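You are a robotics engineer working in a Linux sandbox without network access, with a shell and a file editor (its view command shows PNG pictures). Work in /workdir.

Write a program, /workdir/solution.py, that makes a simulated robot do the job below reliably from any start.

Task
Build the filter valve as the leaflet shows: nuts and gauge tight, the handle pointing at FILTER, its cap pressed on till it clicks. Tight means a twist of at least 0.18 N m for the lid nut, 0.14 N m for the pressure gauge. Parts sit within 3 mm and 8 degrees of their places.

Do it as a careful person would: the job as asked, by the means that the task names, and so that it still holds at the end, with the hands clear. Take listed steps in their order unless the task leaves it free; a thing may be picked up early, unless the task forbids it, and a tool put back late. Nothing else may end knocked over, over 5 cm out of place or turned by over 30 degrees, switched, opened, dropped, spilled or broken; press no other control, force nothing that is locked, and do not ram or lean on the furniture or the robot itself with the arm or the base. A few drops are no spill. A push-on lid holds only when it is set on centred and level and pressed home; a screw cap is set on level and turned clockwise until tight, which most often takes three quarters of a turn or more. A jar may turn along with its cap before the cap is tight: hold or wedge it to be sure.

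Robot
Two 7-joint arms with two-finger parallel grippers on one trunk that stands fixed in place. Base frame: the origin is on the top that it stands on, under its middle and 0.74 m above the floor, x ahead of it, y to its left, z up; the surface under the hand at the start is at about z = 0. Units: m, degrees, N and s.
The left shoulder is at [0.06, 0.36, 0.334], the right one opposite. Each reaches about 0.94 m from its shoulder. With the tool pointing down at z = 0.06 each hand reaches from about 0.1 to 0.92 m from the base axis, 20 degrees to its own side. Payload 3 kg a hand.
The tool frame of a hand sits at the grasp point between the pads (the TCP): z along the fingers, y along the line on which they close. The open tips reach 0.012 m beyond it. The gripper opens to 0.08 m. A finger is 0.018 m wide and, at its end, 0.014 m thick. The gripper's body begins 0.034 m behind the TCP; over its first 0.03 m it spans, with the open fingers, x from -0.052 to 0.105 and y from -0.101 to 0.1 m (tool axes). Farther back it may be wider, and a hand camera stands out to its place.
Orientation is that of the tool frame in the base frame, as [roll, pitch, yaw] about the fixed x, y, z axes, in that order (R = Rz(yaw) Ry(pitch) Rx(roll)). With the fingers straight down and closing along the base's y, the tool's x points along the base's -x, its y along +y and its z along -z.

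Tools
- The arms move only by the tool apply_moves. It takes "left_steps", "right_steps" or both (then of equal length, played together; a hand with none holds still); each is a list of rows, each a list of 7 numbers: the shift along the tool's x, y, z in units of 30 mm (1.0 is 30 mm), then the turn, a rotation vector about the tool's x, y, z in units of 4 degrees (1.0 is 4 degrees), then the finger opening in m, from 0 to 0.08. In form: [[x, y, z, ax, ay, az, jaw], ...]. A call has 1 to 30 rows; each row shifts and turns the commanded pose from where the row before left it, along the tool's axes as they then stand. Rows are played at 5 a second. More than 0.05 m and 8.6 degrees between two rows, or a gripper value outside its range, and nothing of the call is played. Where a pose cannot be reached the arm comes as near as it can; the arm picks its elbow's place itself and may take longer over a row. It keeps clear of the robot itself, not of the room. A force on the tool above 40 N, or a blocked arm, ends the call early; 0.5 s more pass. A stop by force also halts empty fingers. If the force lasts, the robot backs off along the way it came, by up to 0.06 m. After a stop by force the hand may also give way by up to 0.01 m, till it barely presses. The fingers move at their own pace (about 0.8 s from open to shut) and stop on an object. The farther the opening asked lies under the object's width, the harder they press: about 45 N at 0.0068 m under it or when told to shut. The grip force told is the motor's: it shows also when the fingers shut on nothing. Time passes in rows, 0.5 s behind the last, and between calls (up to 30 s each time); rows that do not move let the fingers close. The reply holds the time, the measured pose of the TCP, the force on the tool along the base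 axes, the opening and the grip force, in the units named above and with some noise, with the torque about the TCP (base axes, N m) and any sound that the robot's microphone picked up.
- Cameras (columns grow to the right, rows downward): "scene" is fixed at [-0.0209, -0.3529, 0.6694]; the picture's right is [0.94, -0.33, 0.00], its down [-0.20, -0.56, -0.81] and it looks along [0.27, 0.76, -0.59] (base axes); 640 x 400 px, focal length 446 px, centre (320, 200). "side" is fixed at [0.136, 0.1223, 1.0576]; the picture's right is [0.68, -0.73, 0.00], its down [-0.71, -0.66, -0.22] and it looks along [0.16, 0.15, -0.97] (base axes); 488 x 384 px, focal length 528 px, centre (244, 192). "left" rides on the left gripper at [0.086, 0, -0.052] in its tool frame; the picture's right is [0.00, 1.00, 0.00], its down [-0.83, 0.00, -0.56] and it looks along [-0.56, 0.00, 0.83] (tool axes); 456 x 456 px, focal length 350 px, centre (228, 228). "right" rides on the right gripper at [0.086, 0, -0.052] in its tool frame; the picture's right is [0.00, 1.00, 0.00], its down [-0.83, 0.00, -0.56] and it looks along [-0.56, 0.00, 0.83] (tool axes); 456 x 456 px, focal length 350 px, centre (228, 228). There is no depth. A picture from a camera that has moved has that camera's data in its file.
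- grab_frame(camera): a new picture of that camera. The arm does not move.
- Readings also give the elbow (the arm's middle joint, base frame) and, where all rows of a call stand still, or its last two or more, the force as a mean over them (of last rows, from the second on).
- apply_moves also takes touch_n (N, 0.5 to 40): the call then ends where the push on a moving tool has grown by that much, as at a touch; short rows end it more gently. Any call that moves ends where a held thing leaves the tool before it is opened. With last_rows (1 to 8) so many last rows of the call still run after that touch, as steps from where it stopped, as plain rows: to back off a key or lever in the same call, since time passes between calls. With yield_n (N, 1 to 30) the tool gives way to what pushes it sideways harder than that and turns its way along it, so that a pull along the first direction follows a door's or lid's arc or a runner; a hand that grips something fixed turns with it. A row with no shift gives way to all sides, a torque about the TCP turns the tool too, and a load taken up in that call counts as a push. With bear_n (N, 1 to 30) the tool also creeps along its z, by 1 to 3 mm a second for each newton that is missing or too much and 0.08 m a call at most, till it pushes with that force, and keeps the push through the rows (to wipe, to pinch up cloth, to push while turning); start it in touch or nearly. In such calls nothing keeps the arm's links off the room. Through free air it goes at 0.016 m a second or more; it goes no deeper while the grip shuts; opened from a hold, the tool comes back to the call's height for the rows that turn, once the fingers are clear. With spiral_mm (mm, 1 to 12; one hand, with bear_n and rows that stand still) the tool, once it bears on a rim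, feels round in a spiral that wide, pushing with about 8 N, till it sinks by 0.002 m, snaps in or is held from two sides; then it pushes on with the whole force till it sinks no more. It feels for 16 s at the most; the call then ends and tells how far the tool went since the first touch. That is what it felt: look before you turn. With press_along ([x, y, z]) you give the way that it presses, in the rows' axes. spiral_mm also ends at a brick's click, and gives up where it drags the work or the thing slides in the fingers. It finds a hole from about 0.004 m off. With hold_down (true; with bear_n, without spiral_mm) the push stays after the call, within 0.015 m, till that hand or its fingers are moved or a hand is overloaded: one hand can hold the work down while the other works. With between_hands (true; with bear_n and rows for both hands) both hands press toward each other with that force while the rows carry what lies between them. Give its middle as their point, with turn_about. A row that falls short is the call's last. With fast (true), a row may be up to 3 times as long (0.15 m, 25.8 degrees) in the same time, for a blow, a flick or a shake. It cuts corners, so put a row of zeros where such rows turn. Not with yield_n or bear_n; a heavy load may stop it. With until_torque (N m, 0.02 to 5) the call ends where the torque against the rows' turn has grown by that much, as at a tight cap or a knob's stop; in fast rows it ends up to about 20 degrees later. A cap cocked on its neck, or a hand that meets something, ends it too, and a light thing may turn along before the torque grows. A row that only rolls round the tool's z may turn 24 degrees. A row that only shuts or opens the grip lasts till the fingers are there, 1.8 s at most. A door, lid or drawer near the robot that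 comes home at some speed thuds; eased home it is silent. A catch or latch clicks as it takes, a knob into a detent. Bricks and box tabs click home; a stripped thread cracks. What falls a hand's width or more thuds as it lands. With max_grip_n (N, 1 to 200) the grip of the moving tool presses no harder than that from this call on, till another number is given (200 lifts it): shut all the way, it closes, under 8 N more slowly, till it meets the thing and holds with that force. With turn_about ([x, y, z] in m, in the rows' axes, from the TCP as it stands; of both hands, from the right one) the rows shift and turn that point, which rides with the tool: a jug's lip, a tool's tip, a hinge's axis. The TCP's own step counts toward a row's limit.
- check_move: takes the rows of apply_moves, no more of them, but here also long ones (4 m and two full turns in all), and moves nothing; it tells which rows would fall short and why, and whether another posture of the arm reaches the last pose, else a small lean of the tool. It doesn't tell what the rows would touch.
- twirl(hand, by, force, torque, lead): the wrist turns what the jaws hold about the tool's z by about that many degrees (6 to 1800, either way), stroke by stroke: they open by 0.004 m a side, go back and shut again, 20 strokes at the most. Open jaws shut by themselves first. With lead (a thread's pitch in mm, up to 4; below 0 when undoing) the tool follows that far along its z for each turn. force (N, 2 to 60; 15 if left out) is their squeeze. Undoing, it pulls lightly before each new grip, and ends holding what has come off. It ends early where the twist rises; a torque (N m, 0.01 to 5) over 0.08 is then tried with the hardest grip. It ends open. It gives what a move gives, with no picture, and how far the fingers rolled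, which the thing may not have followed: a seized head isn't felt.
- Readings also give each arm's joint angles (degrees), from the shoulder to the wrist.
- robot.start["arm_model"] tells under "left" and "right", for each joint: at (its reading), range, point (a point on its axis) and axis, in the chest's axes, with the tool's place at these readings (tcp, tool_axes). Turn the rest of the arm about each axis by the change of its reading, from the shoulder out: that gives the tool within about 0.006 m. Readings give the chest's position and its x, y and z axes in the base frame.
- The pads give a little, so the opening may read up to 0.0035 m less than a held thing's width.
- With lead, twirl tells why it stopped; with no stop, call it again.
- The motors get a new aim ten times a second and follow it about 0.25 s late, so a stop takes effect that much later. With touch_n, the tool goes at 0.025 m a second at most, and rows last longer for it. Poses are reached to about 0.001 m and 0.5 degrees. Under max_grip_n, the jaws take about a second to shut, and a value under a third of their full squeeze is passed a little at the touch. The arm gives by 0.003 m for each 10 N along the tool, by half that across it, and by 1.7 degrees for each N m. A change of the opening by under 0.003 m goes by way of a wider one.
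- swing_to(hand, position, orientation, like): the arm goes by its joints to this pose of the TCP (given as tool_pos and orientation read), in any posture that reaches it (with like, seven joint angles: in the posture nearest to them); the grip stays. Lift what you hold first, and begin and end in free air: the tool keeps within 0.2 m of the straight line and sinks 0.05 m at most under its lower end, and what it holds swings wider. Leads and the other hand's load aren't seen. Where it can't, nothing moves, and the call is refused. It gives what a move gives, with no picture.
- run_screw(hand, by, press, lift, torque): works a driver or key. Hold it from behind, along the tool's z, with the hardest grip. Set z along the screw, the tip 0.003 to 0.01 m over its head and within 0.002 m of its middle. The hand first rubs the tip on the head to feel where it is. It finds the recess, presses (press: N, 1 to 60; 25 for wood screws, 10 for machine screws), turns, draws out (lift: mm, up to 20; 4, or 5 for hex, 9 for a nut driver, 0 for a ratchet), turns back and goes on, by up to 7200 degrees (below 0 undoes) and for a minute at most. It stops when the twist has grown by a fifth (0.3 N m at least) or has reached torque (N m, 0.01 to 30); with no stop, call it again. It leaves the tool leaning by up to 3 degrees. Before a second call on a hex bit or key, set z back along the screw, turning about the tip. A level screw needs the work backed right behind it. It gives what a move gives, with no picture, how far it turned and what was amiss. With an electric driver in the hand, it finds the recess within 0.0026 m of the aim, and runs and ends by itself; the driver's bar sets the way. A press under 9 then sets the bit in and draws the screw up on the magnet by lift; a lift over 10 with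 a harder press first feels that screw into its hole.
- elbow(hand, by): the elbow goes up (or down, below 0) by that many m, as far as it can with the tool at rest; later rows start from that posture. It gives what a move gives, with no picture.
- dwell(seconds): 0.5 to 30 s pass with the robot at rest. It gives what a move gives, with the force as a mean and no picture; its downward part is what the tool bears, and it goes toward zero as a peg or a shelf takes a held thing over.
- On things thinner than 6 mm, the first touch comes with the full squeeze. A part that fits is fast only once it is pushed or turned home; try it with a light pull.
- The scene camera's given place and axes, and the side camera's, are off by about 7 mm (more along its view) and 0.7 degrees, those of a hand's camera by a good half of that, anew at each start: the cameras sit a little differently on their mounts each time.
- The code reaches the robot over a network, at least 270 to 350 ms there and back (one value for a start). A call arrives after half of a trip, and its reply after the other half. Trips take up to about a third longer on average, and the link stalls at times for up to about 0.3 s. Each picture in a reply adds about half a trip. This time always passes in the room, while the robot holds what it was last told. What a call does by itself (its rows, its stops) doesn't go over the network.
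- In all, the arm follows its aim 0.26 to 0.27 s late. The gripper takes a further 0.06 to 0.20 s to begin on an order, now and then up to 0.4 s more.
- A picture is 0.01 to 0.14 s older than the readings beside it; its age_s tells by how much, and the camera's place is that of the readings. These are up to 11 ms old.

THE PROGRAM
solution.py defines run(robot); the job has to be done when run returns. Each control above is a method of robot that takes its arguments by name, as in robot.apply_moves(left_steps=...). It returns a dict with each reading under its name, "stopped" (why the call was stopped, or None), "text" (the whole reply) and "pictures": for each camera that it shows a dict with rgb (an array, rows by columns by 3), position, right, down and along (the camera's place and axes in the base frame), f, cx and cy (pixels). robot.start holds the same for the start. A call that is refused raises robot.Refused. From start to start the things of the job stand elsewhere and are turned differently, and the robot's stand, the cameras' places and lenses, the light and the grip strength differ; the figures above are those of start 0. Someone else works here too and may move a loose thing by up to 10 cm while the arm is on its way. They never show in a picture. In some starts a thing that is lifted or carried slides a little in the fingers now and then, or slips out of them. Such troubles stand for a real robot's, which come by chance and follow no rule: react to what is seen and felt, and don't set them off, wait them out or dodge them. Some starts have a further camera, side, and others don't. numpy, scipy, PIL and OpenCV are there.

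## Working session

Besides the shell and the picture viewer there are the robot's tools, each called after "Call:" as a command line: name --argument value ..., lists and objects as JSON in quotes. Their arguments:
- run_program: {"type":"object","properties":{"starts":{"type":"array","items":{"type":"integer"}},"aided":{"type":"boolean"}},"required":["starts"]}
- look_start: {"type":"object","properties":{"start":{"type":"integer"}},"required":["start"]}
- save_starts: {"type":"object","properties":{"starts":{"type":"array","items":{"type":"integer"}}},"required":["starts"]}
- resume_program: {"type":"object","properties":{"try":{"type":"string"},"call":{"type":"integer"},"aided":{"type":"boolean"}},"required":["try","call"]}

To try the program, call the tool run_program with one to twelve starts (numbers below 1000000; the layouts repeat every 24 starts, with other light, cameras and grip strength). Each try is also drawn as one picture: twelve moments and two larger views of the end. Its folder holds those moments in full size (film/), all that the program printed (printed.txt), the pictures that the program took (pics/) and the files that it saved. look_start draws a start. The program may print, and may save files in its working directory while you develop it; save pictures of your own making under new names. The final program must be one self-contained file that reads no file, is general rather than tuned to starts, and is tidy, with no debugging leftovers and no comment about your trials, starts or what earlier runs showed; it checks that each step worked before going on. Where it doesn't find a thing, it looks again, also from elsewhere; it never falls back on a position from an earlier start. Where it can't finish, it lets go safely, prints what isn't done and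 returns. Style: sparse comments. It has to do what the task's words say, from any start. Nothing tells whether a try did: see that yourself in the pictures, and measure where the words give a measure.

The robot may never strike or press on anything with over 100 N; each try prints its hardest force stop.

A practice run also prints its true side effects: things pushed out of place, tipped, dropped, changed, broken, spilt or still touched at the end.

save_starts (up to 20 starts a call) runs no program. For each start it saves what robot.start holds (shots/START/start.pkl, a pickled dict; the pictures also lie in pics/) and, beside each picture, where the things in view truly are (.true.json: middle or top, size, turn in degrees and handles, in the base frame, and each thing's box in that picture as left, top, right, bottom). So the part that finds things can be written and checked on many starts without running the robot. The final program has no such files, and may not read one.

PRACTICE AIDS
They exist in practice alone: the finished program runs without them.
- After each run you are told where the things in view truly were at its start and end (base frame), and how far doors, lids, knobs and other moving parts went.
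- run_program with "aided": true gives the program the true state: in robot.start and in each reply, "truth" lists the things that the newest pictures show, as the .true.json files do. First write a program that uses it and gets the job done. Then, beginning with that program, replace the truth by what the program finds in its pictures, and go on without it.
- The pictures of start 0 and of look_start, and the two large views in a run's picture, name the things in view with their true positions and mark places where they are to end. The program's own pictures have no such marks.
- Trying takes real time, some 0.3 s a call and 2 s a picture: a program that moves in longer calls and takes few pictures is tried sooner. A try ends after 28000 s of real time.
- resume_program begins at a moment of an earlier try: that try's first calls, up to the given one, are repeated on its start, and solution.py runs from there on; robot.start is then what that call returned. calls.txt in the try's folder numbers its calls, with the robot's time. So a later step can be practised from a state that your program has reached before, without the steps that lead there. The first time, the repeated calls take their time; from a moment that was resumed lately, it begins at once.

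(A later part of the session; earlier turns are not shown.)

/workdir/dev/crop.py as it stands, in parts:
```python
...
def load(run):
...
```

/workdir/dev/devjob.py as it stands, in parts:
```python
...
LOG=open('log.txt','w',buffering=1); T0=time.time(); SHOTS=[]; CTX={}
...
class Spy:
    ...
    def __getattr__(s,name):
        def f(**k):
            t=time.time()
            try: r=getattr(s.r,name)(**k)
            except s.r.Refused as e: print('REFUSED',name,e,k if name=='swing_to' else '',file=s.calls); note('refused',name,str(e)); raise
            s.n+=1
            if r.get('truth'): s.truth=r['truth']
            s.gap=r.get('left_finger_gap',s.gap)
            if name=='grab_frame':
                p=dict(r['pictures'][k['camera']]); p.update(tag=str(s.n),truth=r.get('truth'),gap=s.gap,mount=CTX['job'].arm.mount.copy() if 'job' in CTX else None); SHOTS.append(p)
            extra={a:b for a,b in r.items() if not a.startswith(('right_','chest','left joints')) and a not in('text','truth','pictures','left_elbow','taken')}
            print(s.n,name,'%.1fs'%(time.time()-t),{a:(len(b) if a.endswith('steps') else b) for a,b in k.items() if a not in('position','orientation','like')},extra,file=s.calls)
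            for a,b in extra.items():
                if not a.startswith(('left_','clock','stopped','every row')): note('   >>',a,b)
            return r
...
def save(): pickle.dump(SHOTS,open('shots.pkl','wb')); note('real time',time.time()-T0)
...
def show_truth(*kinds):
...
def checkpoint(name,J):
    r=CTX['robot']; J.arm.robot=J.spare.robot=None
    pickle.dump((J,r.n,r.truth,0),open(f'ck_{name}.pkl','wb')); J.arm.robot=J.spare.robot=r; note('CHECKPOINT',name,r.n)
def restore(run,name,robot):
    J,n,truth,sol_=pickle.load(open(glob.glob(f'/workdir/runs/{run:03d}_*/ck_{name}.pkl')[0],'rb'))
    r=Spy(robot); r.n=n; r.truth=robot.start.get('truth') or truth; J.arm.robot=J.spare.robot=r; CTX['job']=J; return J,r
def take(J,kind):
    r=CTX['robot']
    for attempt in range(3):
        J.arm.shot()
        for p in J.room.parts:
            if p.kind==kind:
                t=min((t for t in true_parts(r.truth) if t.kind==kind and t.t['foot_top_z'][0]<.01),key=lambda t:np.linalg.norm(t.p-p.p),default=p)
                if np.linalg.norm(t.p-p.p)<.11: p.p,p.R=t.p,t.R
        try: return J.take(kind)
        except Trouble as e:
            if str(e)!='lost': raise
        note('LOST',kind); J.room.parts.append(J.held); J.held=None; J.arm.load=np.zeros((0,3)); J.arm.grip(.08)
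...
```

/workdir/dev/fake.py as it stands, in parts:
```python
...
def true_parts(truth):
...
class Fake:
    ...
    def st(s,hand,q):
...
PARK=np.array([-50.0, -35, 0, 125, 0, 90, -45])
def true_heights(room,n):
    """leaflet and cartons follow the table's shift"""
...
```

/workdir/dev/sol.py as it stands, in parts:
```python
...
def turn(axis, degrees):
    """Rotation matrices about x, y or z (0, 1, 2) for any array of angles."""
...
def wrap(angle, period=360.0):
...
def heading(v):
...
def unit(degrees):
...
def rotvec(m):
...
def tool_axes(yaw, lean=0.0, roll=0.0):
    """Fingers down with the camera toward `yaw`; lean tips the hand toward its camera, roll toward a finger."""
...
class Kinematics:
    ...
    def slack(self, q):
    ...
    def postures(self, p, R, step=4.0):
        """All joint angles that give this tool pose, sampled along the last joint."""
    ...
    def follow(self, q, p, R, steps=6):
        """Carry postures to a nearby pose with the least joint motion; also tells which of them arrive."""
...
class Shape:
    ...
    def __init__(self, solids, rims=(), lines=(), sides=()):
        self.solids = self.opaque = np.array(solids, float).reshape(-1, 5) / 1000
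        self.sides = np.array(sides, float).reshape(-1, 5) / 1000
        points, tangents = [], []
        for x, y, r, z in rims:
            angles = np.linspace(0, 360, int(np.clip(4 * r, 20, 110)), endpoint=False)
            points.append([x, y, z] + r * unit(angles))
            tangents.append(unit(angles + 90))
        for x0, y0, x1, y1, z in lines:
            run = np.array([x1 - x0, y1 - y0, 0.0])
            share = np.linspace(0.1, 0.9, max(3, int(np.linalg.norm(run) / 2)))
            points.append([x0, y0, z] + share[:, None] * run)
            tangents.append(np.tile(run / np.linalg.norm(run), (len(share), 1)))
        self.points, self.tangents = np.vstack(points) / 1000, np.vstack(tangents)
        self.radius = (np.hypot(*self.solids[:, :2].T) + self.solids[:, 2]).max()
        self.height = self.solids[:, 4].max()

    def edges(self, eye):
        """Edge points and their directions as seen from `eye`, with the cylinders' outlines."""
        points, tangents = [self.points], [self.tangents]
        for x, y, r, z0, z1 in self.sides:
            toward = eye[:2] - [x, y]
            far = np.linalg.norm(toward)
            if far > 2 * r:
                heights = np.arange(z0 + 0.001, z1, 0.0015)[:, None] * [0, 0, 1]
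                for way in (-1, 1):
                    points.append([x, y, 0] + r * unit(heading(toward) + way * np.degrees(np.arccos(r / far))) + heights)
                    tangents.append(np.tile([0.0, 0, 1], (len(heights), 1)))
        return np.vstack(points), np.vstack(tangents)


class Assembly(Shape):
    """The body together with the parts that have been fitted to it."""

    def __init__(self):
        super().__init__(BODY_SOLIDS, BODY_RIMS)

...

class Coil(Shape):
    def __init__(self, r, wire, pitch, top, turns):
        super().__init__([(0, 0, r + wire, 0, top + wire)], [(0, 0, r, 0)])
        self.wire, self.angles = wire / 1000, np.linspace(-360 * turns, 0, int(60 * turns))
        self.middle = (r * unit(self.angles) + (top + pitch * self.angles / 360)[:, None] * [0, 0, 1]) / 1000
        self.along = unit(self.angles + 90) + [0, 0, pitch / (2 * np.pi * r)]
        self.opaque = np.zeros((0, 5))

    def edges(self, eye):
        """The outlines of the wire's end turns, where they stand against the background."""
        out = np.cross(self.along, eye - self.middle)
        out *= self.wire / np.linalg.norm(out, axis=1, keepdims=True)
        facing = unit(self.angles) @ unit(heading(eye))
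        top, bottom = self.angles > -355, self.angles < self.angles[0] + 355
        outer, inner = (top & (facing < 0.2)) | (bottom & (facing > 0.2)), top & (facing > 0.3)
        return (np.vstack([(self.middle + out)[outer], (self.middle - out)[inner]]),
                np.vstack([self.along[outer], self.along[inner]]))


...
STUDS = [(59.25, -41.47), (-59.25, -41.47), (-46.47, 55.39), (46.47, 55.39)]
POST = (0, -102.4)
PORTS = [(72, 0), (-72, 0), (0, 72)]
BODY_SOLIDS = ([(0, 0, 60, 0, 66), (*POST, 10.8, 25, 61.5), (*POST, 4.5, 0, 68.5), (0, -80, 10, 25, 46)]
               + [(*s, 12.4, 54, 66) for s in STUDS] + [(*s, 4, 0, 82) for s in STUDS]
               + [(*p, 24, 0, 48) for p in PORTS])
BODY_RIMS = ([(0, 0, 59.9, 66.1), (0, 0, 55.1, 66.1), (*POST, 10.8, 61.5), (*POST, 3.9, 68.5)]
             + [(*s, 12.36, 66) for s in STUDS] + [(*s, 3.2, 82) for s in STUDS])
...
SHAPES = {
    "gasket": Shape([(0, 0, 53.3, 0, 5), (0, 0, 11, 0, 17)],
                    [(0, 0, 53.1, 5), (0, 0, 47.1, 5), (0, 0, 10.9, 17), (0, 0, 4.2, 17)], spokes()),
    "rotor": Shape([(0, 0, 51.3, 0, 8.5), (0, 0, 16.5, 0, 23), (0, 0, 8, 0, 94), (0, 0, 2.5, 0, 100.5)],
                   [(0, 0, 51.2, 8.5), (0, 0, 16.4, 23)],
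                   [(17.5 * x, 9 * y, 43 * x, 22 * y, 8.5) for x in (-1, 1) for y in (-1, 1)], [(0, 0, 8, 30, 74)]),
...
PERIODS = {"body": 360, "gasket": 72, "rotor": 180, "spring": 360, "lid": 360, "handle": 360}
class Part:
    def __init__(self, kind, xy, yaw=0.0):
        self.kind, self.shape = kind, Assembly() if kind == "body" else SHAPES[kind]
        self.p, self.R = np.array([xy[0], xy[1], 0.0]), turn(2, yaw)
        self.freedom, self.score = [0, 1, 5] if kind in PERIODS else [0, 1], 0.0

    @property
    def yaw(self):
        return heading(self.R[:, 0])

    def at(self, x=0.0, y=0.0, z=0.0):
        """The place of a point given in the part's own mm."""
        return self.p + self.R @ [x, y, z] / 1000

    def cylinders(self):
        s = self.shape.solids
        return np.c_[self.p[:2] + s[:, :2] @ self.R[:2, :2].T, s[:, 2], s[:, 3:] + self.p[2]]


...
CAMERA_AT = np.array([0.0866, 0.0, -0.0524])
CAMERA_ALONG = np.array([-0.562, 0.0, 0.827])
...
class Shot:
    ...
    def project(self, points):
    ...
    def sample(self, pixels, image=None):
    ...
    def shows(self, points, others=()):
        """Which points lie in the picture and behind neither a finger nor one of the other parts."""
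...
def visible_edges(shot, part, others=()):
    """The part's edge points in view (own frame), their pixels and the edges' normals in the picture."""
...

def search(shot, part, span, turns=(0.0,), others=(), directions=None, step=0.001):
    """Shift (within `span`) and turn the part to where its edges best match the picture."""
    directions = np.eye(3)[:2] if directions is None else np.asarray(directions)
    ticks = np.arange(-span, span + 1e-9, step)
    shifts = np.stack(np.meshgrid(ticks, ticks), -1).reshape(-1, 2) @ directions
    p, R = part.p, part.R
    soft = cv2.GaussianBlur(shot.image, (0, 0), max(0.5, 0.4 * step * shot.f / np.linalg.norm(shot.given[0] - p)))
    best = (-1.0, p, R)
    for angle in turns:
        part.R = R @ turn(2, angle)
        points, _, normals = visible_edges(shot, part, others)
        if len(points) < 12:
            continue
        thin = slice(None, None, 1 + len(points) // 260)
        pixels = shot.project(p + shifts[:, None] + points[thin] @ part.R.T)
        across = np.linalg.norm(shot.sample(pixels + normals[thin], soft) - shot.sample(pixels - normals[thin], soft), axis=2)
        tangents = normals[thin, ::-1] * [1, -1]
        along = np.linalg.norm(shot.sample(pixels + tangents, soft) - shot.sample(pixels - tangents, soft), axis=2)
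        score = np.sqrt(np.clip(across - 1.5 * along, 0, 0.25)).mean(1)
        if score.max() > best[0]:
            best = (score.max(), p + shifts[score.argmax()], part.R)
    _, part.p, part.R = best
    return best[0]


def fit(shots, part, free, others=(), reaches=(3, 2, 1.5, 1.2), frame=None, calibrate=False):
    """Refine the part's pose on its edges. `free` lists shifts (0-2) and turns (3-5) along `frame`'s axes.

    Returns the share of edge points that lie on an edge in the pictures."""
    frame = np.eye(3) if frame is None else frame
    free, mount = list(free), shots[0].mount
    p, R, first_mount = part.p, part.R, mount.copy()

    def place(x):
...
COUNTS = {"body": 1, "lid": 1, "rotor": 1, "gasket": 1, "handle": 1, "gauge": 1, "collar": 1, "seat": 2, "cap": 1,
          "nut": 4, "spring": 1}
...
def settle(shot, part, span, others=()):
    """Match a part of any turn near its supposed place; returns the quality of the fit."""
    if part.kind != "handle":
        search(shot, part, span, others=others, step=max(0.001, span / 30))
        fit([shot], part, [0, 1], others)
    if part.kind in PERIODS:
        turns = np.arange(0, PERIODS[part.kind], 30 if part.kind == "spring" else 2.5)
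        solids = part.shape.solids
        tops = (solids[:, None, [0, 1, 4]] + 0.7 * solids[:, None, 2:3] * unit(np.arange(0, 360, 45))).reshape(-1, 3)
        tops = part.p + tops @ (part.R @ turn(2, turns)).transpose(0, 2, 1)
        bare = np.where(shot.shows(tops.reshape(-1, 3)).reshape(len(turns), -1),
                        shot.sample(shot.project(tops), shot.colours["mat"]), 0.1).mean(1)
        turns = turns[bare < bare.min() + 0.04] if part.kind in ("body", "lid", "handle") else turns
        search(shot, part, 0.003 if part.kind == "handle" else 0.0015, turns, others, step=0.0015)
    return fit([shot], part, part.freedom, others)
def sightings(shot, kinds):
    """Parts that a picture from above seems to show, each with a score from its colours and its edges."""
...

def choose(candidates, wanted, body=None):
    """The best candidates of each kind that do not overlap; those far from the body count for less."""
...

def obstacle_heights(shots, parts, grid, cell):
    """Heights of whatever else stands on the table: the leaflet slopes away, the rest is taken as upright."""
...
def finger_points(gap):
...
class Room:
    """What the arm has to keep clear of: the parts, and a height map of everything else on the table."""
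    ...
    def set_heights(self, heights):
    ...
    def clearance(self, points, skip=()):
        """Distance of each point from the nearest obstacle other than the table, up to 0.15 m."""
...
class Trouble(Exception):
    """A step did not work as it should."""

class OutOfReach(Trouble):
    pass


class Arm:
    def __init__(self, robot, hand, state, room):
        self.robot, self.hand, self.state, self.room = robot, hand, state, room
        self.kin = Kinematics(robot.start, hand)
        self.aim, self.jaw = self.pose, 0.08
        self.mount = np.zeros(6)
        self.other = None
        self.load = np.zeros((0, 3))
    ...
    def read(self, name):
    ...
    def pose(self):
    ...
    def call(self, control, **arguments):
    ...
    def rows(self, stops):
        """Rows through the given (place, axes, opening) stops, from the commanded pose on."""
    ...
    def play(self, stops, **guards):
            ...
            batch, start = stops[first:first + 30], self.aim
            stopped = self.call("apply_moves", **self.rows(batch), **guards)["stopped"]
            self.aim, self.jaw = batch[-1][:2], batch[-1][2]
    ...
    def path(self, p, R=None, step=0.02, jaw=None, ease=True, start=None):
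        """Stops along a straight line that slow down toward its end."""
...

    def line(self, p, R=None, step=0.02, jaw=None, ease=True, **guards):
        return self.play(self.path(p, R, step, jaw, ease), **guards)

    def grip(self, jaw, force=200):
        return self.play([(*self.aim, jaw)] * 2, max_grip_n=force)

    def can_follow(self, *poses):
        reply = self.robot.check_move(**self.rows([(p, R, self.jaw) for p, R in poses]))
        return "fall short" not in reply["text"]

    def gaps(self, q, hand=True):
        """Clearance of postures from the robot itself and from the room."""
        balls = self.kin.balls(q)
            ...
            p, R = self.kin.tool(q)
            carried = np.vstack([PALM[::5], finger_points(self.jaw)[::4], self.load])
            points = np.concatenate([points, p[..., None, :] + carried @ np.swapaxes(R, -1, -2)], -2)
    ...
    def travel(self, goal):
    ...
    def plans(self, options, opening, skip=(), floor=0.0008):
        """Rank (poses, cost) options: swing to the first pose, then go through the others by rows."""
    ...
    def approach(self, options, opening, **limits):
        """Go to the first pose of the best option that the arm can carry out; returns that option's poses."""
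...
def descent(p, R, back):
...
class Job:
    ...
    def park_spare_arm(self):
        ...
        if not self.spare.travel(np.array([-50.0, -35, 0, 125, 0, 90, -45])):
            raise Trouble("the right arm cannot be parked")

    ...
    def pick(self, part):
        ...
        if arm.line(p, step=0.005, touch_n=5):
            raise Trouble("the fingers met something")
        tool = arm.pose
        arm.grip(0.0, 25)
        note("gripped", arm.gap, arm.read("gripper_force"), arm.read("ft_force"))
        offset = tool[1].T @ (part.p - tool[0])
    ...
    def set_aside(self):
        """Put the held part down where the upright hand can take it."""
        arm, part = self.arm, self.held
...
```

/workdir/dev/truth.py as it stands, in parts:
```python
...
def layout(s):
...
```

View /workdir/pics/a.png

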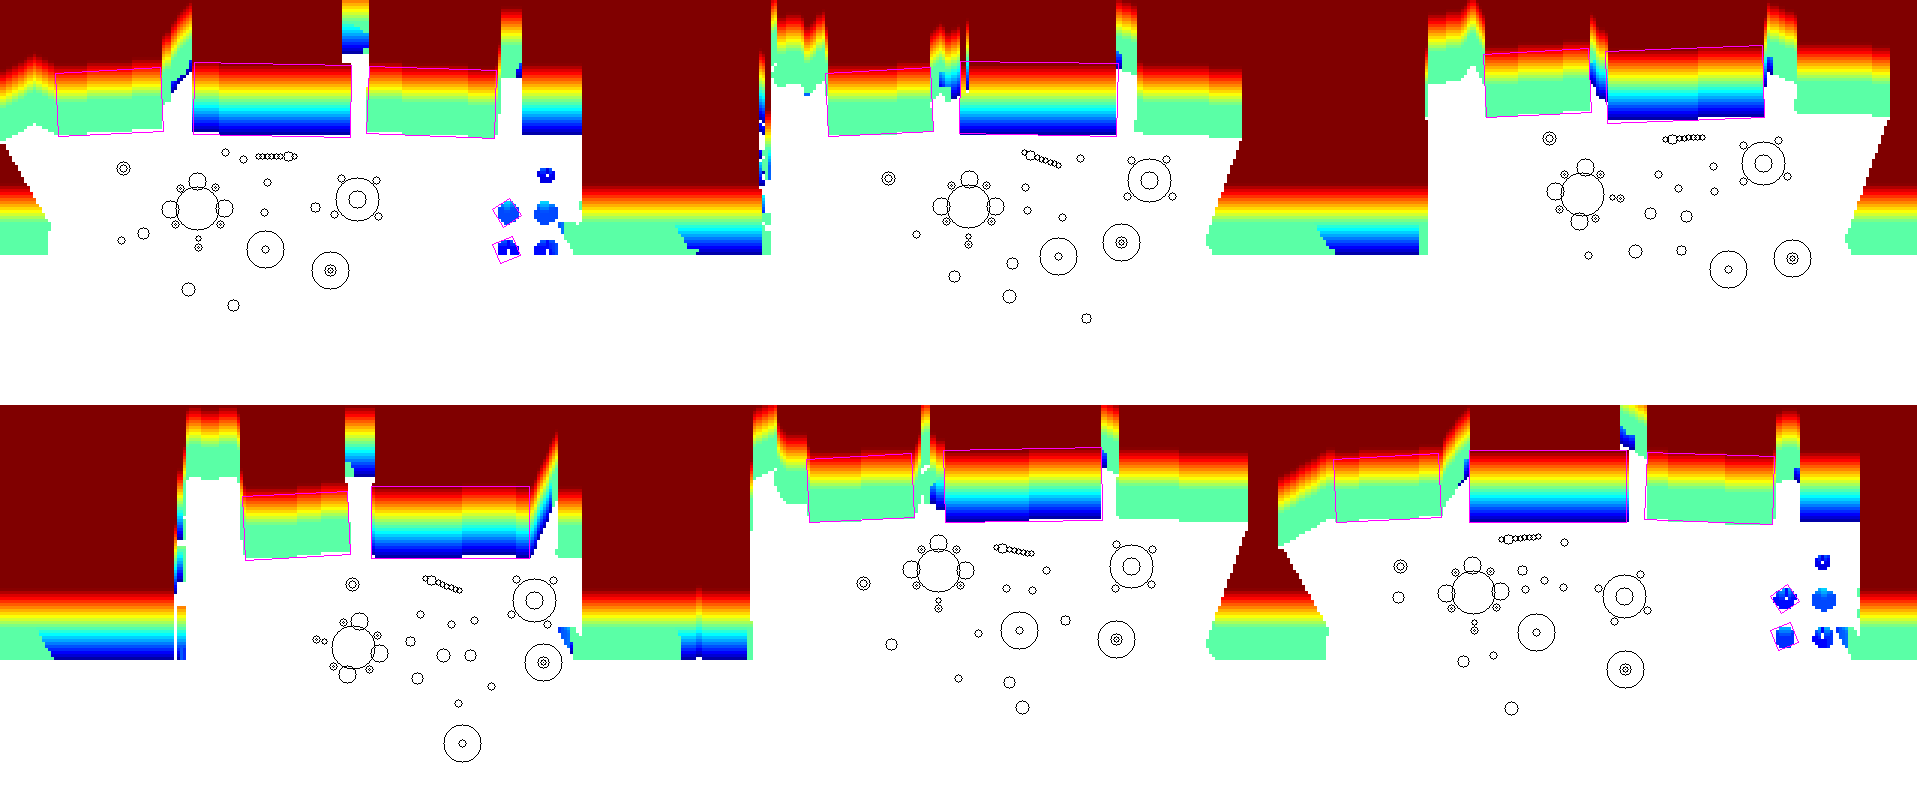

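```bash
cd /workdir; python - <<'E'
s=open('src/30_vision.py').read()
i=s.index('def search('); j=s.index('def fit(')
s=s[:i]+'''def square(span, step, axes=np.eye(3)[:2]):
    ticks = np.arange(-int(span / step), int(span / step) + 1) * step
    return np.stack(np.meshgrid(ticks, ticks), -1).reshape(-1, 2) @ axes


def search(shot, part, shifts, turns=(0.0,), others=()):
    """Shift and turn the part to where its edges best match the picture."""
    p, R = part.p, part.R
    step = np.linalg.norm(shifts[1] - shifts[0]) * shot.f / np.linalg.norm(shot.given[0] - p)
    soft = cv2.GaussianBlur(shot.image, (0, 0), max(0.5, 0.4 * step))
    best = (-1.0, p, R)
    for angle in turns:
        part.R = R @ turn(2, angle)
        points, _, normals = visible_edges(shot, part, others)
        if len(points) < 12:
            continue
        thin = slice(None, None, 1 + len(points) // 260)
        pixels = shot.project(p + shifts[:, None] + points[thin] @ part.R.T)
        across, along = (np.linalg.norm(shot.sample(pixels + way, soft) - shot.sample(pixels - way, soft), axis=2)
                         for way in (normals[thin], normals[thin, ::-1] * [1, -1]))
        score = np.sqrt(np.clip(across - 1.5 * along, 0, 0.25)).mean(1)
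        if score.max() > best[0]:
            best = (score.max(), p + shifts[score.argmax()], part.R)
    _, part.p, part.R = best


'''+s[j:]
open('src/30_vision.py','w').write(s)
s=open('src/35_find.py').read()
s=s.replace("search(shot, part, span, others=others, step=max(0.001, span / 30))","search(shot, part, square(span, max(0.001, span / 30)), others=others)")
s=s.replace('search(shot, part, 0.003 if part.kind == "handle" else 0.0015, turns, others, step=0.0015)','search(shot, part, square(span if part.kind == "handle" else 0.0015, 0.0015), turns, others)')
i=s.index('def choose('); j=s.index('def obstacle_heights')
s=s[:i]+'''def choose(candidates, wanted, chosen=()):
    """Add the best candidates of each kind that do not overlap what is already chosen."""
    chosen = list(chosen)
    for part in sorted(candidates, key=lambda part: -part.score):
        taken = np.vstack([c.cylinders() for c in chosen] + [np.zeros((0, 5))])
        free = np.linalg.norm(taken[:, :2] - part.p[:2], axis=1) > taken[:, 2] + 0.6 * part.shape.solids[0, 2]
        if free.all() and part.score > 0.25 and sum(c.kind == part.kind for c in chosen) < wanted[part.kind]:
            chosen.append(part)
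    return chosen


'''+s[j:]
open('src/35_find.py','w').write(s)
s=open('src/20_parts.py').read()
i=s.index('    def __init__(self):\n        super().__init__(BODY_SOLIDS'); j=s.index('class Coil')
s=s[:i]+'''    def __init__(self, fitted=()):
        super().__init__(BODY_SOLIDS, BODY_RIMS)
        for kind, at in fitted:
            shape, at = SHAPES[kind], np.array(at) / 1000
            shift = np.array([at[0], at[1], 0, at[2], at[2]])
            self.solids = self.opaque = np.vstack([self.solids, shape.solids + shift])
            self.sides = np.vstack([self.sides, shape.sides + shift])
            self.points = np.vstack([self.points, shape.points + at])
            self.tangents = np.vstack([self.tangents, shape.tangents])
        self.height = self.solids[:, 4].max()


'''+s[j:]
s=s.replace("super().__init__([(0, 0, r + wire, 0, top + wire)], [(0, 0, r, 0)])","super().__init__([(0, 0, r + wire, 0, top + wire)])")
s=s.replace("        points, tangents = [], []\n        for x, y, r, z in rims","        points, tangents = [np.zeros((0, 3))], [np.zeros((0, 3))]\n        for x, y, r, z in rims")
s=s.replace("PORTS = [(72, 0), (-72, 0), (0, 72)]","PORTS = [(72, 0), (-72, 0), (0, 72)]")
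open('src/20_parts.py','w').write(s)
s=open('src/40_arm.py').read()
s=s.replace("finger_points(self.jaw)[::4]","finger_points(self.gap)[::4]")
s=s.replace('''    def line(self, p, R=None, step=0.02, jaw=None, ease=True, **guards):
        return self.play(self.path(p, R, step, jaw, ease), **guards)
''','''    def line(self, p, R=None, step=0.02, jaw=None, ease=True, **guards):
        return self.play(self.path(p, R, step, jaw, ease), **guards)

    def move(self, *way, **settings):
        """A line that nothing should stop."""
        if self.line(*way, **settings):
            raise Trouble("the arm was stopped on its way")

    def draw_back(self, distance, step=0.012):
        p, R = self.aim
        self.move(p - distance * R[:, 2], step=step)
''')
open('src/40_arm.py','w').write(s)
E
cat > src/50_look.py <<'E'
# ---------------------------------------------------------------- keeping track of the table

LOOKOUTS = np.array([(0.12, 0.7), (0.4, 0.72), (0.42, 0.42), (0.42, 0.12), (0.4, -0.18), (0.16, -0.14), (0.17, 0.12)])
SECOND_LOOKOUTS = np.array([(0.3, -0.35), (0.3, -0.05), (0.5, 0.27), (0.3, 0.27), (0.3, 0.56), (0.5, 0.57),
                            (0.3, 0.9), (0.0, 0.6)])
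PARKED = np.array([-50.0, -35, 0, 125, 0, 90, -45])
ALL_YAWS = np.arange(0, 360, 10)


class Lookout:
    def __init__(self, robot):
        state = dict(robot.start)
        self.room = Room()
        self.arm, self.helper = (Arm(robot, hand, state, self.room) for hand in ("left", "right"))
        self.arm.other, self.helper.other = self.helper, self.arm
        self.body, self.middle, self.fitted = None, None, {}
        self.held, self.hold = None, None

    def loose(self, kind=None):
        return [part for part in self.room.parts if part is not self.body and kind in (None, part.kind)]

    def wanted(self):
        """How many parts of each kind should still be lying on the table."""
        used = [kind for kind, _ in self.fitted.values()] + ["body"] + ([self.held.kind] if self.held else [])
        return {kind: count - used.count(kind) for kind, count in COUNTS.items()}

    def view(self, target, distance, yaws, leans):
        """Take a picture of a place from the handiest of the given directions."""
        options = [([(target - R @ (CAMERA_AT + distance * CAMERA_ALONG), R)], 0.4 * rank)
                   for rank, lean in enumerate(leans) for R in tool_axes(yaws, lean)]
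        self.arm.approach(options, self.arm.gap, floor=0.03)
        self.arm.move(*self.arm.aim)
        return self.arm.shot()

    def overviews(self, places, height=0.43):
        for x, y in places:
            try:
                yield self.view(np.array([x, y, 0.0]), height, ALL_YAWS[::2], (-34, -24, -14))
            except OutOfReach:
                continue

    def map_obstacles(self, shots):
        self.room.set_heights(obstacle_heights(shots, self.room.parts, self.room.grid, self.room.CELL))

    def survey(self):
        """Find the body, calibrate the hand camera on it, then find the other parts and the obstacles."""
        shots, seen = [], []
        for places in (LOOKOUTS, SECOND_LOOKOUTS):
            new = list(self.overviews(places))
            shots, seen = shots + new, seen + [part for shot in new for part in sightings(shot, ("body", "lid"))]
            self.map_obstacles(shots)
            if any(self.calibrate(part) for part in choose(seen, {"body": 2, "lid": 1}) if part.kind == "body"):
                break
        else:
            raise Trouble("the valve body was not found")
        self.room.parts, self.middle = [self.body], self.body.p
        self.take_stock(shots)
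        ends = [end(self.room.parts, key=lambda part: part.p[1]).p[:2] for end in (min, max)]
        new = list(self.overviews([xy for xy in ends if not LOOKOUTS[:, 1].min() - 0.05 < xy[1] < LOOKOUTS[:, 1].max() + 0.05]))
        self.take_stock(new)
        self.map_obstacles(shots + new)

    def calibrate(self, body):
        """Correct the hand camera's given place from several views of the body; tells whether they fit."""
        shots = []
        for yaw, lean, distance, aside in ((180, -34, 0.26, 0), (180, 0, 0.21, 0.05), (270, 0, 0.21, -0.05),
                                           (0, 0, 0.21, 0.05), (90, 0, 0.21, -0.05)):
            yaws = yaw + np.arange(-30, 31, 15) if shots else ALL_YAWS[::2]
            try:
                shots.append(self.view(body.at(z=60) + aside * unit(yaw + 90), distance, yaws, (lean, lean - 10)))
            except OutOfReach:
                continue
            if len(shots) == 1:
                settle(shots[0], body, 0.11)
        quality = len(shots) > 2 and fit(shots, body, body.freedom, calibrate=True,
                                         reaches=(12, 10, 8, 6, 4, 3, 2, 1.5, 1.2, 1.2))
        note("calibrated", self.arm.mount, body.p, body.yaw, quality)
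        if quality > 0.55:
            self.body = body
            return True
        self.arm.mount[:] = 0
        return False

    def take_stock(self, shots):
        """Bring the list of loose parts up to date; those far from the rest are likely a neighbour's."""
        wanted, seen = self.wanted(), []
        for shot in shots:
            for part in self.loose():
                if shot.shows(part.p + part.shape.radius * unit(ALL_YAWS[::4]), [self.body]).all():
                    part.score = min(part.score, 0.3)
            seen += sightings(shot, [kind for kind in wanted if wanted[kind]])
        for part in seen:
            part.score /= 1 + (np.linalg.norm(part.p - self.middle) / 0.7) ** 8
        self.room.parts = choose(self.loose() + seen, wanted, [self.body])

    def find(self, kind, *last_seen):
        """Look for a missing part round where it was last seen, then over the whole table."""
        near = [p[:2] + offset for offset in ((0, 0), (0.06, 0.1), (-0.06, -0.1)) for p in last_seen]
        for shot in self.overviews(near + [*LOOKOUTS, *SECOND_LOOKOUTS]):
            self.take_stock([shot])
            note("looked for", kind, [(p.p[:2].round(3).tolist(), round(p.score, 2)) for p in self.loose(kind)])
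            if len(self.loose(kind)) == self.wanted()[kind]:
                return
        raise Missing(f"the {kind} was not found")

    def find_body(self):
        place = self.body.p, self.body.R
        for shot in self.overviews([place[0][:2] + offset for offset in ((0, 0), (0, 0.08), (0, -0.08), (-0.08, 0))], 0.4):
            quality = settle(shot, self.body, 0.12, [self.held_in(shot)] if self.held else [])
            note("looked for the body", self.body.p, self.body.yaw, quality)
            if quality > 0.45:
                return
            self.body.p, self.body.R = place
        raise Missing("the valve body was not found")

    def held_in(self, shot):
        """The held part, set to where the hand had it in this picture."""
        p, R = shot.tool
        self.held.p, self.held.R = p + R @ self.hold[0], R @ self.hold[1]
        return self.held

    def measure_body(self, shot, span=0.004):
        body, others = self.body, [self.held_in(shot)] if self.held else []
        place = body.p, body.R
        search(shot, body, square(span, 0.001), np.arange(-2, 3) * 250 * span, others)
        quality = fit([shot], body, body.freedom, others)
        note("body", (body.p - place[0])[:2] * 1000, wrap(body.yaw - heading(place[1][:, 0])), quality)
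        if quality < 0.35:
            body.p, body.R = place
            raise BodyMoved("the body is not where it was")

    def seen_height(self, shot, kind, at, span=8):
        """The height at which a part shows on its place of the body, and the quality of that match."""
        part = Part(kind, (0, 0), self.body.yaw)
        part.p = self.body.at(*at)
        turns = np.arange(0, 360, 30) if kind == "spring" else (0,)
        search(shot, part, np.arange(-span, span + 0.1, 0.5)[:, None] * [0, 0, 0.001], turns)
        quality = fit([shot], part, [2, 5] if kind in PERIODS else [2])
        note("seen", kind, "at", 1000 * part.p[2], "for", float(at[2]), wrap(part.yaw - self.body.yaw), quality)
        return 1000 * part.p[2], quality


E
python - <<'E'
s=open('/workdir/src/40_arm.py').read()
s=s.replace('''class OutOfReach(Trouble):
    pass
''','''class OutOfReach(Trouble):
    pass


class Missing(Trouble):
    pass


class BodyMoved(Trouble):
    pass
''')
open('/workdir/src/40_arm.py','w').write(s)
E
cat > src/55_hands.py <<'E'
# ---------------------------------------------------------------- picking and placing

# In mm: width between the pads, height of the TCP and of the pads' contact over the foot, lowest fingertip height.
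GRASPS = {"gasket": (22, 18.6, 11.5, 6.2), "rotor": (10.5, 88, 85, 70), "seat": (34.6, 13.4, 4.5, 1.2),
          "spring": (29.4, 15, 10, 1.2), "lid": (49, 55, 49, 30), "nut": (24.6, 15, 9, 1.2), "gauge": (42, 26, 21, 8),
          "collar": (42.6, 13.4, 4.5, 1.2), "handle": (30, 15, 10, 1.2), "cap": (24.6, 13.4, 6.5, 1.2)}
PLAY = 0.012


class Handler(Lookout):
    def grasp_options(self, part, back):
        """Grasps of a loose part; tilted ones are for places that the upright hand cannot reach."""
        width, height, contact, lowest = np.array(GRASPS[part.kind]) / 1000
        yaws = part.yaw + np.array([90, 270]) if part.kind in ("rotor", "handle") else np.arange(0, 360, 15)
        onward = np.zeros(len(yaws))
        if part.kind in ("lid", "handle"):
            there = self.body.at(z=200)
            slacks = [self.arm.kin.slack(self.arm.kin.postures(there, R)).min(1).max(initial=0)
                      for R in tool_axes(yaws - part.yaw + self.body.yaw)]
            onward = 3 * np.clip(1 - np.array(slacks) / 30, 0, 1) ** 2
        options = []
        for lean in (0, -10, 10, -20, 20, -30, 30):
            for roll in (0, -8, 8, -15, 15, -22, 22) if part.kind == "handle" else (0,):
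                drop = -(finger_points(width + PLAY) @ tool_axes(0, lean, roll).T)[:, 2].min()
                for R, later in zip(tool_axes(yaws, lean, roll), onward):
                    p = part.p + [0, 0, contact] - (height - contact) * R[:, 2]
                    p[2] = max(p[2], lowest + drop)
                    options.append((descent(p, R, back), np.hypot(lean, roll) / 14 + 3 if lean or roll else later))
        return options

    def pick(self, part):
        arm, width = self.arm, GRASPS[part.kind][0] / 1000
        back = 0.035 if part.kind == "rotor" else 0.06
        p, R = arm.approach(self.grasp_options(part, back), width + PLAY, skip=[part])[1]
        arm.grip(0.08)
        before = part.p, part.yaw
        quality = settle(arm.shot(), part, 0.009, [self.body])
        note("located", part.kind, part.p, part.yaw, quality, "moved", (part.p - before[0])[:2] * 1000,
             wrap(part.yaw - before[1], PERIODS.get(part.kind, 1)), "tilt", np.degrees(np.arccos(-R[2, 2])))
        if quality < 0.35:
            self.room.parts.remove(part)
            self.find(part.kind, before[0])
            raise Trouble(f"the {part.kind} had been moved")
        spin = wrap(part.yaw - before[1], PERIODS[part.kind]) if part.kind in ("rotor", "handle") else 0.0
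        if abs(spin) > 10:
            raise Trouble(f"the {part.kind} had been turned")
        p, R = part.p + turn(2, spin) @ (p - before[0]), turn(2, spin) @ R
        arm.move(p - 0.03 * R[:, 2], R, jaw=width + PLAY)
        if arm.line(p - (arm.pose[0] - arm.aim[0]) * [1, 1, 0], step=0.005, touch_n=5):
            raise Trouble("the fingers met something")
        place, axes = arm.pose
        arm.grip(0.0, 25)
        note("gripped", arm.gap * 1000, arm.read("gripper_force"), arm.read("ft_force"))
        if not -0.004 < arm.gap - width < 0.003:
            raise Trouble(f"the fingers did not close on the {part.kind} as they should")
        offset = axes.T @ (part.p - place)
        offset[1] -= (offset + axes[2] * GRASPS[part.kind][2] / 1000)[1]
        self.carry(part, offset, axes.T @ part.R)
        arm.draw_back(0.004, 0.002)
        self.check_hold(arm.shot())
        arm.draw_back(back - 0.004)

    def carry(self, part, offset, axes):
        self.held, self.hold = part, (offset, axes)
        self.room.parts.remove(part)
        self.arm.load = offset + part.shape.footprint @ axes.T

    def take(self, kind):
        """Get a part of this kind upright into the hand."""
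        if not self.loose(kind):
            self.find(kind)
        *nearer, last = sorted(self.loose(kind), key=lambda part: np.linalg.norm(part.p - self.body.p))
        for part in nearer:
            try:
                self.pick(part)
                break
            except OutOfReach:
                continue
        else:
            self.pick(last)
        if self.hold[1][2, 2] > -0.999:
            part = self.held
            self.set_aside()
            self.pick(part)
            if self.hold[1][2, 2] > -0.999:
                raise Trouble(f"the {kind} cannot be taken upright")

    def set_aside(self):
        """Put the held part down where the upright hand can take it."""
        arm, part = self.arm, self.held
        spots = self.room.grid[::3, ::3].reshape(-1, 3)
        reach = np.linalg.norm((spots - arm.kin.shoulder)[:, :2], axis=1)
        spots = spots[(reach > 0.32) & (reach < 0.6) & (spots[:, 0] > 0.2)]
        room = np.minimum(self.room.clearance(spots + [0, 0, 0.004]) - part.shape.radius,
                          self.room.clearance(spots + [0, 0, 0.05]) - 0.08)
        spots, room = spots[room > 0.01], room[room > 0.01]
        cost = 3 * np.clip(1 - room / 0.05, 0, 2) ** 2 + np.linalg.norm(spots - arm.pose[0], axis=1)
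        options = [(descent(self.tool_for(spots[k], R), R, 0.05), cost[k]) for k in np.argsort(cost)[:12]
                   for R in turn(2, ALL_YAWS[::2]) @ self.hold[1].T]
        if not options:
            raise OutOfReach("no free place on the table")
        arm.approach(options, arm.gap + PLAY, floor=-0.002)
        self.put_down()

    def put_down(self):
        """Lower the held part on to the table and let go of it."""
        arm, part = self.arm, self.held
        for height, step, touch in ((0.006, 0.008, 5), (-0.002, 0.001, 3)):
            drop = self.foot_height() / 1000 - height
            if drop > 0.001 and arm.line(arm.aim[0] - [0, 0, drop], step=step, ease=step > 0.001, touch_n=touch):
                break
        note("put down", self.foot_height())
        p, R = arm.pose
        part.p, part.R = (p + R @ self.hold[0]) * [1, 1, 0], turn(2, heading((R @ self.hold[1])[:, 0]))
        self.room.parts.append(part)
        self.let_go(0.05)

    def let_go(self, rise):
        arm = self.arm
        arm.grip(min(arm.gap + PLAY, 0.08))
        self.held, arm.load = None, np.zeros((0, 3))
        arm.draw_back(rise)

    def check_hold(self, shot):
        """Measure how the part sits between the fingers."""
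        part, (p, R) = self.held_in(shot), shot.tool
        first = part.p, part.R
        turns = np.arange(-12, 13, 1.5) if part.kind in PERIODS else (0,)
        level = part.R @ turn(2, heading(part.R.T @ R[:, 1]) - 90)
        search(shot, part, square(0.003, 0.0006, level.T[:2]), turns)
        quality = fit([shot], part, part.freedom, frame=level)
        note("hold", part.kind, self.hold[0] * 1000, "moved", R.T @ (part.p - first[0]) * 1000,
             rotvec(R.T @ part.R @ first[1].T @ R).round(1), quality)
        self.hold = self.hold[0] if part.kind in ("nut", "gauge", "collar", "cap", "seat", "spring") else R.T @ (part.p - p), R.T @ part.R

    def tool_for(self, foot, R):
        return foot - R @ self.hold[0]

    def foot_height(self):
        p, R = self.arm.pose
        return 1000 * (p + R @ self.hold[0])[2]

    def bring(self, spot, entry, final, sweep=0):
        """Hover with the held part over a spot of the body, turned like the body; returns the tool's axes."""
        arm, body, kind = self.arm, self.body, self.held.kind
        period = PERIODS.get(kind) if kind != "spring" else None
        yaws = body.yaw - heading((tool_axes(0) @ self.hold[1])[:, 0]) + np.arange(0, 360, period) if period else ALL_YAWS
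        options = [(stroke_poses(self.tool_for(body.at(*spot, final), R), R, (entry - final + 22) / 1000, sweep), 0.0)
                   for R in tool_axes(yaws)]
        R = arm.approach(options, arm.gap + PLAY, skip=[body] * (not sweep))[0][1]
        arm.move(*arm.aim)
        shot = arm.shot()
        self.check_hold(shot)
        self.measure_body(shot)
        return turn(2, wrap(body.yaw - heading((R @ self.hold[1])[:, 0]), period)) @ R if period else R

    def lower(self, spot, R, gates, final, press):
        """Lower the held part over `spot`, slowly at the heights where it has to enter; tells whether it touched."""
        arm, lag = self.arm, np.zeros(3)
        stages = [(gates[0] + 12, 3), (gates[0] + 4, 2)]
        for gate in gates:
            stages += [(gate + 3, 3), (gate - 3, 1)]
        stages += [(final + 2.5, 3), (final - 3, 1)] if press else [(final, 3)]
        for z, step in stages:
            if self.foot_height() < z + 2:
                continue
            goal = self.tool_for(self.body.at(*spot, z), R)
            stopped = arm.line(goal - lag, R, step=step / 1000, ease=False, touch_n=press or 5)
            note("  down", float(z), self.foot_height(), ((arm.pose[0] - goal) * 1000)[:2].round(1), arm.read("ft_force"), bool(stopped))
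            if stopped:
                self.check_grip()
                return True
            lag = (arm.pose[0] - arm.aim[0]) * [1, 1, 0]
        return False

    def check_grip(self):
        if self.arm.gap < GRASPS[self.held.kind][0] / 1000 - 0.005:
            raise Trouble(f"the {self.held.kind} slipped out of the fingers")

    def feel_in(self, spot, R):
        """Feel round for the hole, and take the body to be where the part sank."""
        arm, before = self.arm, self.foot_height()
        reply = arm.call("apply_moves", **arm.rows([(*arm.aim, arm.jaw)] * 2), bear_n=8, spiral_mm=3)
        arm.aim = arm.pose
        note("felt", self.foot_height(), reply["text"][:110], reply["text"][110:220])
        if self.foot_height() < before - 1.5:
            self.body.p = self.body.p + (arm.pose[0] + arm.pose[1] @ self.hold[0] - self.body.at(*spot)) * [1, 1, 0]

    def wiggle(self, R):
        """Turn the held part to and fro under light pressure, for it to drop on to its key or into its grooves."""
        arm, before = self.arm, self.foot_height()
        for angle in (4, -4, 9, -9, 0):
            p = arm.aim[0]
            arm.play([(p, R @ turn(2, angle), arm.jaw)] * 4, bear_n=5)
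            arm.aim = arm.pose[0], R @ turn(2, angle)
            note("wiggled", angle, self.foot_height())
            if self.foot_height() < before - 1.5:
                return arm.aim[1]
        return R

    def insert(self, spot, R, gates, final, press=4):
        """Lower the held part till it rests at `final` mm, or with no `press` till it is there in free air."""
        for attempt in range(4):
            touched = self.lower(spot, R, gates, final, press)
            before = self.foot_height()
            if before < final + 1.5:
                if press and not touched:
                    raise Trouble(f"the {self.held.kind} met nothing where it should rest")
                return R
            if attempt < 3:
                self.feel_in(spot, R)
                if self.foot_height() > before - 1.5 and self.held.kind in ("gasket", "lid", "handle"):
                    R = self.wiggle(R)
                if self.foot_height() > before - 1.5:
                    break
                self.arm.draw_back(0.001)
        raise Trouble(f"the {self.held.kind} did not go into its place")

    def record(self, name, kind, at):
        self.fitted[name] = kind, at
        self.body.shape = Assembly(self.fitted.values())

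    def stand_off(self, height):
        """Let go, rise till the TCP is `height` mm over the table and take a picture."""
        self.let_go(height / 1000 - self.arm.aim[0][2])
        self.arm.grip(0.08)
        return self.arm.shot()


def stroke_poses(p, R, back, sweep):
    """Down to a place, and there clockwise through `sweep` degrees."""
    return descent(p, R, back) + [(p, R @ turn(2, angle)) for angle in np.arange(sweep, 0, -30)[::-1]]


E
cat > src/60_job.py <<'E'
# ---------------------------------------------------------------- the job

AXIS, STEM_TOP, STUD_TOP = (0, 0), 149.5, 82
# name: kind, heights at which it has to enter, height where the hand leaves it, height where it ends (mm)
STACK = {"gasket": ("gasket", [66], 44, 44), "rotor": ("rotor", [66], 49, 49),
         "lower seat": ("seat", [STEM_TOP - 5], 108, 73), "spring": ("spring", [STEM_TOP - 5], 108, 81),
         "upper seat": ("seat", [STEM_TOP - 5], 108, 100), "lid": ("lid", [104, 76], 60, 60),
         "collar": ("collar", [STEM_TOP - 5], 116, 116), "handle": ("handle", [STEM_TOP - 5], 124, 124)}
# name: kind, place, top of its stud, height where it ends (mm), torque to tighten it to (N m)
THREADS = {**{f"nut {k + 1}": ("nut", stud, STUD_TOP, 74, 0.3) for k, stud in enumerate(STUDS)},
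           "gauge": ("gauge", POST, 68.5, 61.5, 0.25)}
# Where the right hand can hold the body: place and width (mm), and what is tightened meanwhile.
HOLDS = {"post": ((*POST, 50), 21.6, ("nut 3", "nut 4")), "port": ((0, 85, 31), 49, ("nut 1", "nut 2", "gauge"))}
PITCH, SWEEP, TRIES = 1.25, 90, 6


class Job(Handler):
    def __init__(self, robot):
        super().__init__(robot)
        self.steadied = None

    def reach(self, places, arm=None):
        return np.linalg.norm((places - (arm or self.arm).kin.shoulder)[..., :2], axis=-1)

    def park_helper(self):
        helper = self.helper
        if self.steadied:
            helper.grip(min(helper.gap + PLAY, 0.08))
            self.steadied = None
            helper.draw_back(0.06)
        if abs(helper.q - PARKED).max() > 25 and not helper.travel(PARKED):
            raise OutOfReach("the right arm cannot be parked")

    def begin(self):
        for arm in (self.arm, self.helper):
            p = arm.aim[0]
            arm.move([min(p[0], 0.5), p[1], max(p[2], 0.36)], step=0.04, ease=False, jaw=0.08)
        self.park_helper()
        self.survey()

    # ------------------------------------------------------------ moving and holding the body

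    def body_grips(self):
        """Ways to grip the body, as tool poses in its frame, and their width: by the rim, or by the lid's tower."""
        if "lid" in self.fitted:
            return [(np.array([0, 0, 0.119]), R) for R in tool_axes(ALL_YAWS[::2])], 0.049
        return [(0.0575 * unit(side) + [0, 0, 0.066], tool_axes(side + way)) for side in (0, 90, 180, 270)
                for way in (90, -90)], 0.005

    def body_ways(self, places, yaws, lifts):
        """Clear ways for the body to the roomiest and nearest of the given poses, as lists of its poses."""
        body, foot = self.body, self.body.shape.footprint
        outline = places[:, None] + foot @ turn(2, yaws).transpose(0, 2, 1)
        room = self.room.clearance(outline + [0, 0, 0.004], [body]).min(1)
        above = self.room.clearance(places[:, None] + 0.18 * unit(ALL_YAWS[::3]) + [0, 0, 0.122], self.room.parts).min(1)
        cost = (3 * np.clip(1 - room / 0.05, 0, 1) ** 2 + np.clip(1 - above / 0.03, 0, 2) ** 2
                + 2 * np.linalg.norm(places - body.p, axis=1) + abs(wrap(yaws - body.yaw)) / 400)
        ways, base = [], self.arm.kin.shoulder * [1, 1, 0]
        for k in [k for k in np.argsort(cost) if room[k] > 0.012 and above[k] > 0.004][:60]:
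            short = wrap(yaws[k] - body.yaw)
            for spin in [short] + [short - 360 * np.sign(short)] * int(abs(short) > 120):
                share = np.linspace(0, 1, int(max(np.linalg.norm(places[k] - body.p) / 0.015, abs(spin) / 7)) + 2)
                swept = wrap(heading(places[k] - base) - heading(body.p - base))
                radii = self.reach(body.p) + share * (self.reach(places[k]) - self.reach(body.p))
                middles = base + radii[:, None] * unit(heading(body.p - base) + share * swept)
                axes = turn(2, body.yaw + share * spin)
                for lift in lifts:
                    gaps = self.room.clearance(middles[:, None] + foot @ axes.transpose(0, 2, 1) + [0, 0, lift], [body])
                    if gaps.min() > min(0.007, gaps[0].min() - 0.001):
                        ways.append((list(zip(middles + [0, 0, lift], axes)), cost[k] + 10 * lift))
                        break
            if len(ways) >= 5:
                break
        return ways

    def move_body(self, places, yaws):
        """Carry the body to one of the given poses; while its lid is loose it is only slid."""
        arm, body = self.arm, self.body
        self.park_helper()
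        loose_lid = "lid" in self.fitted and sum(kind == "nut" for kind, _ in self.fitted.values()) < 3
        grips, width = self.body_grips()
        options, ways = [], {}
        for way, cost in self.body_ways(places, yaws, (0.0,) if loose_lid else (0.008, 0.024, 0.04)):
            for at, axes in grips:
                onward = [way[int(k)] for k in np.linspace(0, len(way) - 1, 6).round()]
                poses = (descent(body.p + body.R @ at, body.R @ axes, 0.05) + [(p + R @ at, R @ axes) for p, R in onward])
                options.append((poses, cost))
                ways[id(poses)] = way, at, axes
        if not options:
            raise OutOfReach("no free place for the valve")
        way, at, axes = ways[id(arm.approach(options, width + PLAY, skip=[body]))]
        arm.grip(0.08)
        self.measure_body(arm.shot())
        p, R = body.p + body.R @ at, body.R @ axes
        arm.move(p + [0, 0, 0.03], R, jaw=width + PLAY + 0.004)
        if arm.line(p, step=0.005, touch_n=5):
            raise Trouble("the fingers met something")
        arm.grip(0.0)
        note("gripped the body", arm.gap * 1000, "goal", way[-1][0], heading(way[-1][1][:, 0]))
        if not -0.004 < arm.gap - width < 0.003:
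            raise Trouble("the fingers did not close on the body as they should")
        self.carry(body, -axes.T @ at, axes.T)
        arm.move(p + [0, 0, way[0][0][2]], step=0.006)
        note("lifted", arm.read("ft_force"), arm.read("moment"))
        if arm.play([(p + R @ at, R @ axes, 0.0) for p, R in way + way[-1:]]):
            raise Trouble("the valve was stopped on its way")
        self.put_down()
        arm.grip(0.08)
        self.measure_body(arm.shot(), 0.012)

    def free_places(self, nearest, farthest=0.6):
        places = self.room.grid[::2, ::2].reshape(-1, 3)
        return places[(self.reach(places) > nearest) & (self.reach(places) < farthest) & (places[:, 0] > 0.22)]

    def make_room(self):
        """Shift the body if it stands too near the arm, or too near something tall for the hand to turn the nuts."""
        body = self.body
        cramped = "lid" in self.fitted and not all(self.arm.plans(self.turning_options(name), 0.036)
                                                   for name in THREADS if name != "gauge")
        if cramped or self.reach(body.p) < 0.29:
            places = self.free_places(0.32)
            places = places[np.linalg.norm(places - body.p, axis=1) < 0.2]
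            turns = (0, -20, 20, -40, 40)
            self.move_body(np.repeat(places, len(turns), 0), body.yaw + np.tile(turns, len(places)))

    def steady(self, name):
        """Have the right hand hold the body, after setting it where both arms reach it."""
        if self.steadied == name:
            return
        self.park_helper()
        helper, body, (at, width, _) = self.helper, self.body, HOLDS[name]

        def suits(places, yaws, slack):
            toward = helper.kin.shoulder - places
            askew = wrap(yaws + heading(at) - np.degrees(np.arctan2(toward[..., 1], toward[..., 0])))
            return ((abs(askew) < 16 + 400 * slack) & (self.reach(places) > 0.36 - slack)
                    & (abs(self.reach(places, helper) - 0.64) < 0.08 + slack))

        if not suits(body.p, body.yaw, 0.02):
            places = self.free_places(0.36)
            places, yaws = np.repeat(places, 24, 0), np.tile(np.arange(0, 360, 15), len(places))
            self.move_body(*(a[suits(places, yaws, 0.0)] for a in (places, yaws)))
        options = [(descent(body.at(*at), tool_axes(body.yaw + heading(at), lean), 0.06), abs(lean - 28) / 10)
                   for lean in (10, 16, 20, 24, 28, 32, 36)]
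        p, R = helper.approach(options, (width + 16) / 1000)[1]
        helper.grip((width + 16) / 1000)
        self.steadied = name
        helper.move(p - 0.03 * R[:, 2])
        if helper.line(p, step=0.005, touch_n=5):
            raise Trouble("the right hand met something")
        helper.grip(0.0, 25)
        note("steadied", helper.gap * 1000, helper.read("ft_force"), helper.q)
        if not -0.004 < helper.gap - width / 1000 < 0.003:
            raise BodyMoved("the right hand did not close on the body as it should")

    # ------------------------------------------------------------ the steps

    def stack(self, name):
        """Fit a part on the valve's axis."""
        kind, gates, left_at, ends_at = STACK[name]
        if not self.held:
            self.take(kind)
        R = self.bring(AXIS, 1000 * self.body.shape.height, left_at)
        self.insert(AXIS, R, gates, left_at, 4 if left_at == ends_at else 0)
        shot = self.stand_off(max(1000 * self.body.shape.height, ends_at + 1000 * SHAPES[kind].height) + 25)
        self.record(name, kind, (*AXIS, ends_at))
        self.measure_body(shot)
        self.seen_height(shot, kind, (*AXIS, ends_at))

    def turning_options(self, name):
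        kind, spot, _, seat, _ = THREADS[name]
        p = self.body.at(*spot, seat + GRASPS[kind][1])
        return [(stroke_poses(p, R, 0.04, SWEEP), 0.0) for R in tool_axes(ALL_YAWS)]

    def stroke(self, p, R, torque, force=25):
        """One clockwise stroke with the part gripped; tells whether it met the torque."""
        stopped = self.arm.play([(p, R @ turn(2, angle), 0.0) for angle in range(15, SWEEP + 1, 15)],
                                until_torque=torque, max_grip_n=force)
        note("  stroke", rotvec(R.T @ self.arm.pose[1])[2], self.arm.read("ft_force"), self.arm.read("moment"), self.arm.gap * 1000, str(stopped))
        return bool(stopped)

    def regrip(self, p, R, width, force=25):
        """Open, turn back to the start of a stroke and close again."""
        angle, opening = rotvec(R.T @ self.arm.aim[1])[2], width / 1000 + 0.008
        back = [(p, R @ turn(2, a), opening) for a in np.linspace(angle, 0, int(abs(angle) / 23) + 2)]
        if self.arm.play(back + [(p, R, opening), (p, R, 0.0)], max_grip_n=force):
            raise Trouble("the fingers met something")

    def start_thread(self, name):
        """Set a nut or the gauge on its stud and screw it most of the way down."""
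        kind, spot, top, seat, _ = THREADS[name]
        if not self.held:
            self.take(kind)
        R = self.bring(spot, top, seat, SWEEP)
        self.insert(spot, R, [top], top - 3.2)
        rest = self.foot_height()
        p = self.tool_for(self.body.at(*spot, rest), R)
        self.arm.move(p, R)
        strokes = int((rest - seat - 0.9) / PITCH * 360 / SWEEP)
        for count in range(strokes):
            if count:
                p = p - [0, 0, PITCH * SWEEP / 360e3]
                self.regrip(p, R, GRASPS[kind][0])
            if self.stroke(p, R, 0.09):
                break
        shot = self.stand_off(STEM_TOP - 15)
        self.measure_body(shot, 0.008)
        height, quality = self.seen_height(shot, kind, (*spot, seat + 1))
        self.record(name, kind, (*spot, seat + 1))

    def tighten(self, name):
        kind, spot, _, seat, torque = THREADS[name]
        arm, (width, height, _, _) = self.arm, GRASPS[kind]
        self.steady(next(hold for hold in HOLDS if name in HOLDS[hold][2]))
        R = arm.approach(self.turning_options(name), width / 1000 + PLAY, skip=[])[0][1]
        arm.grip(0.08)
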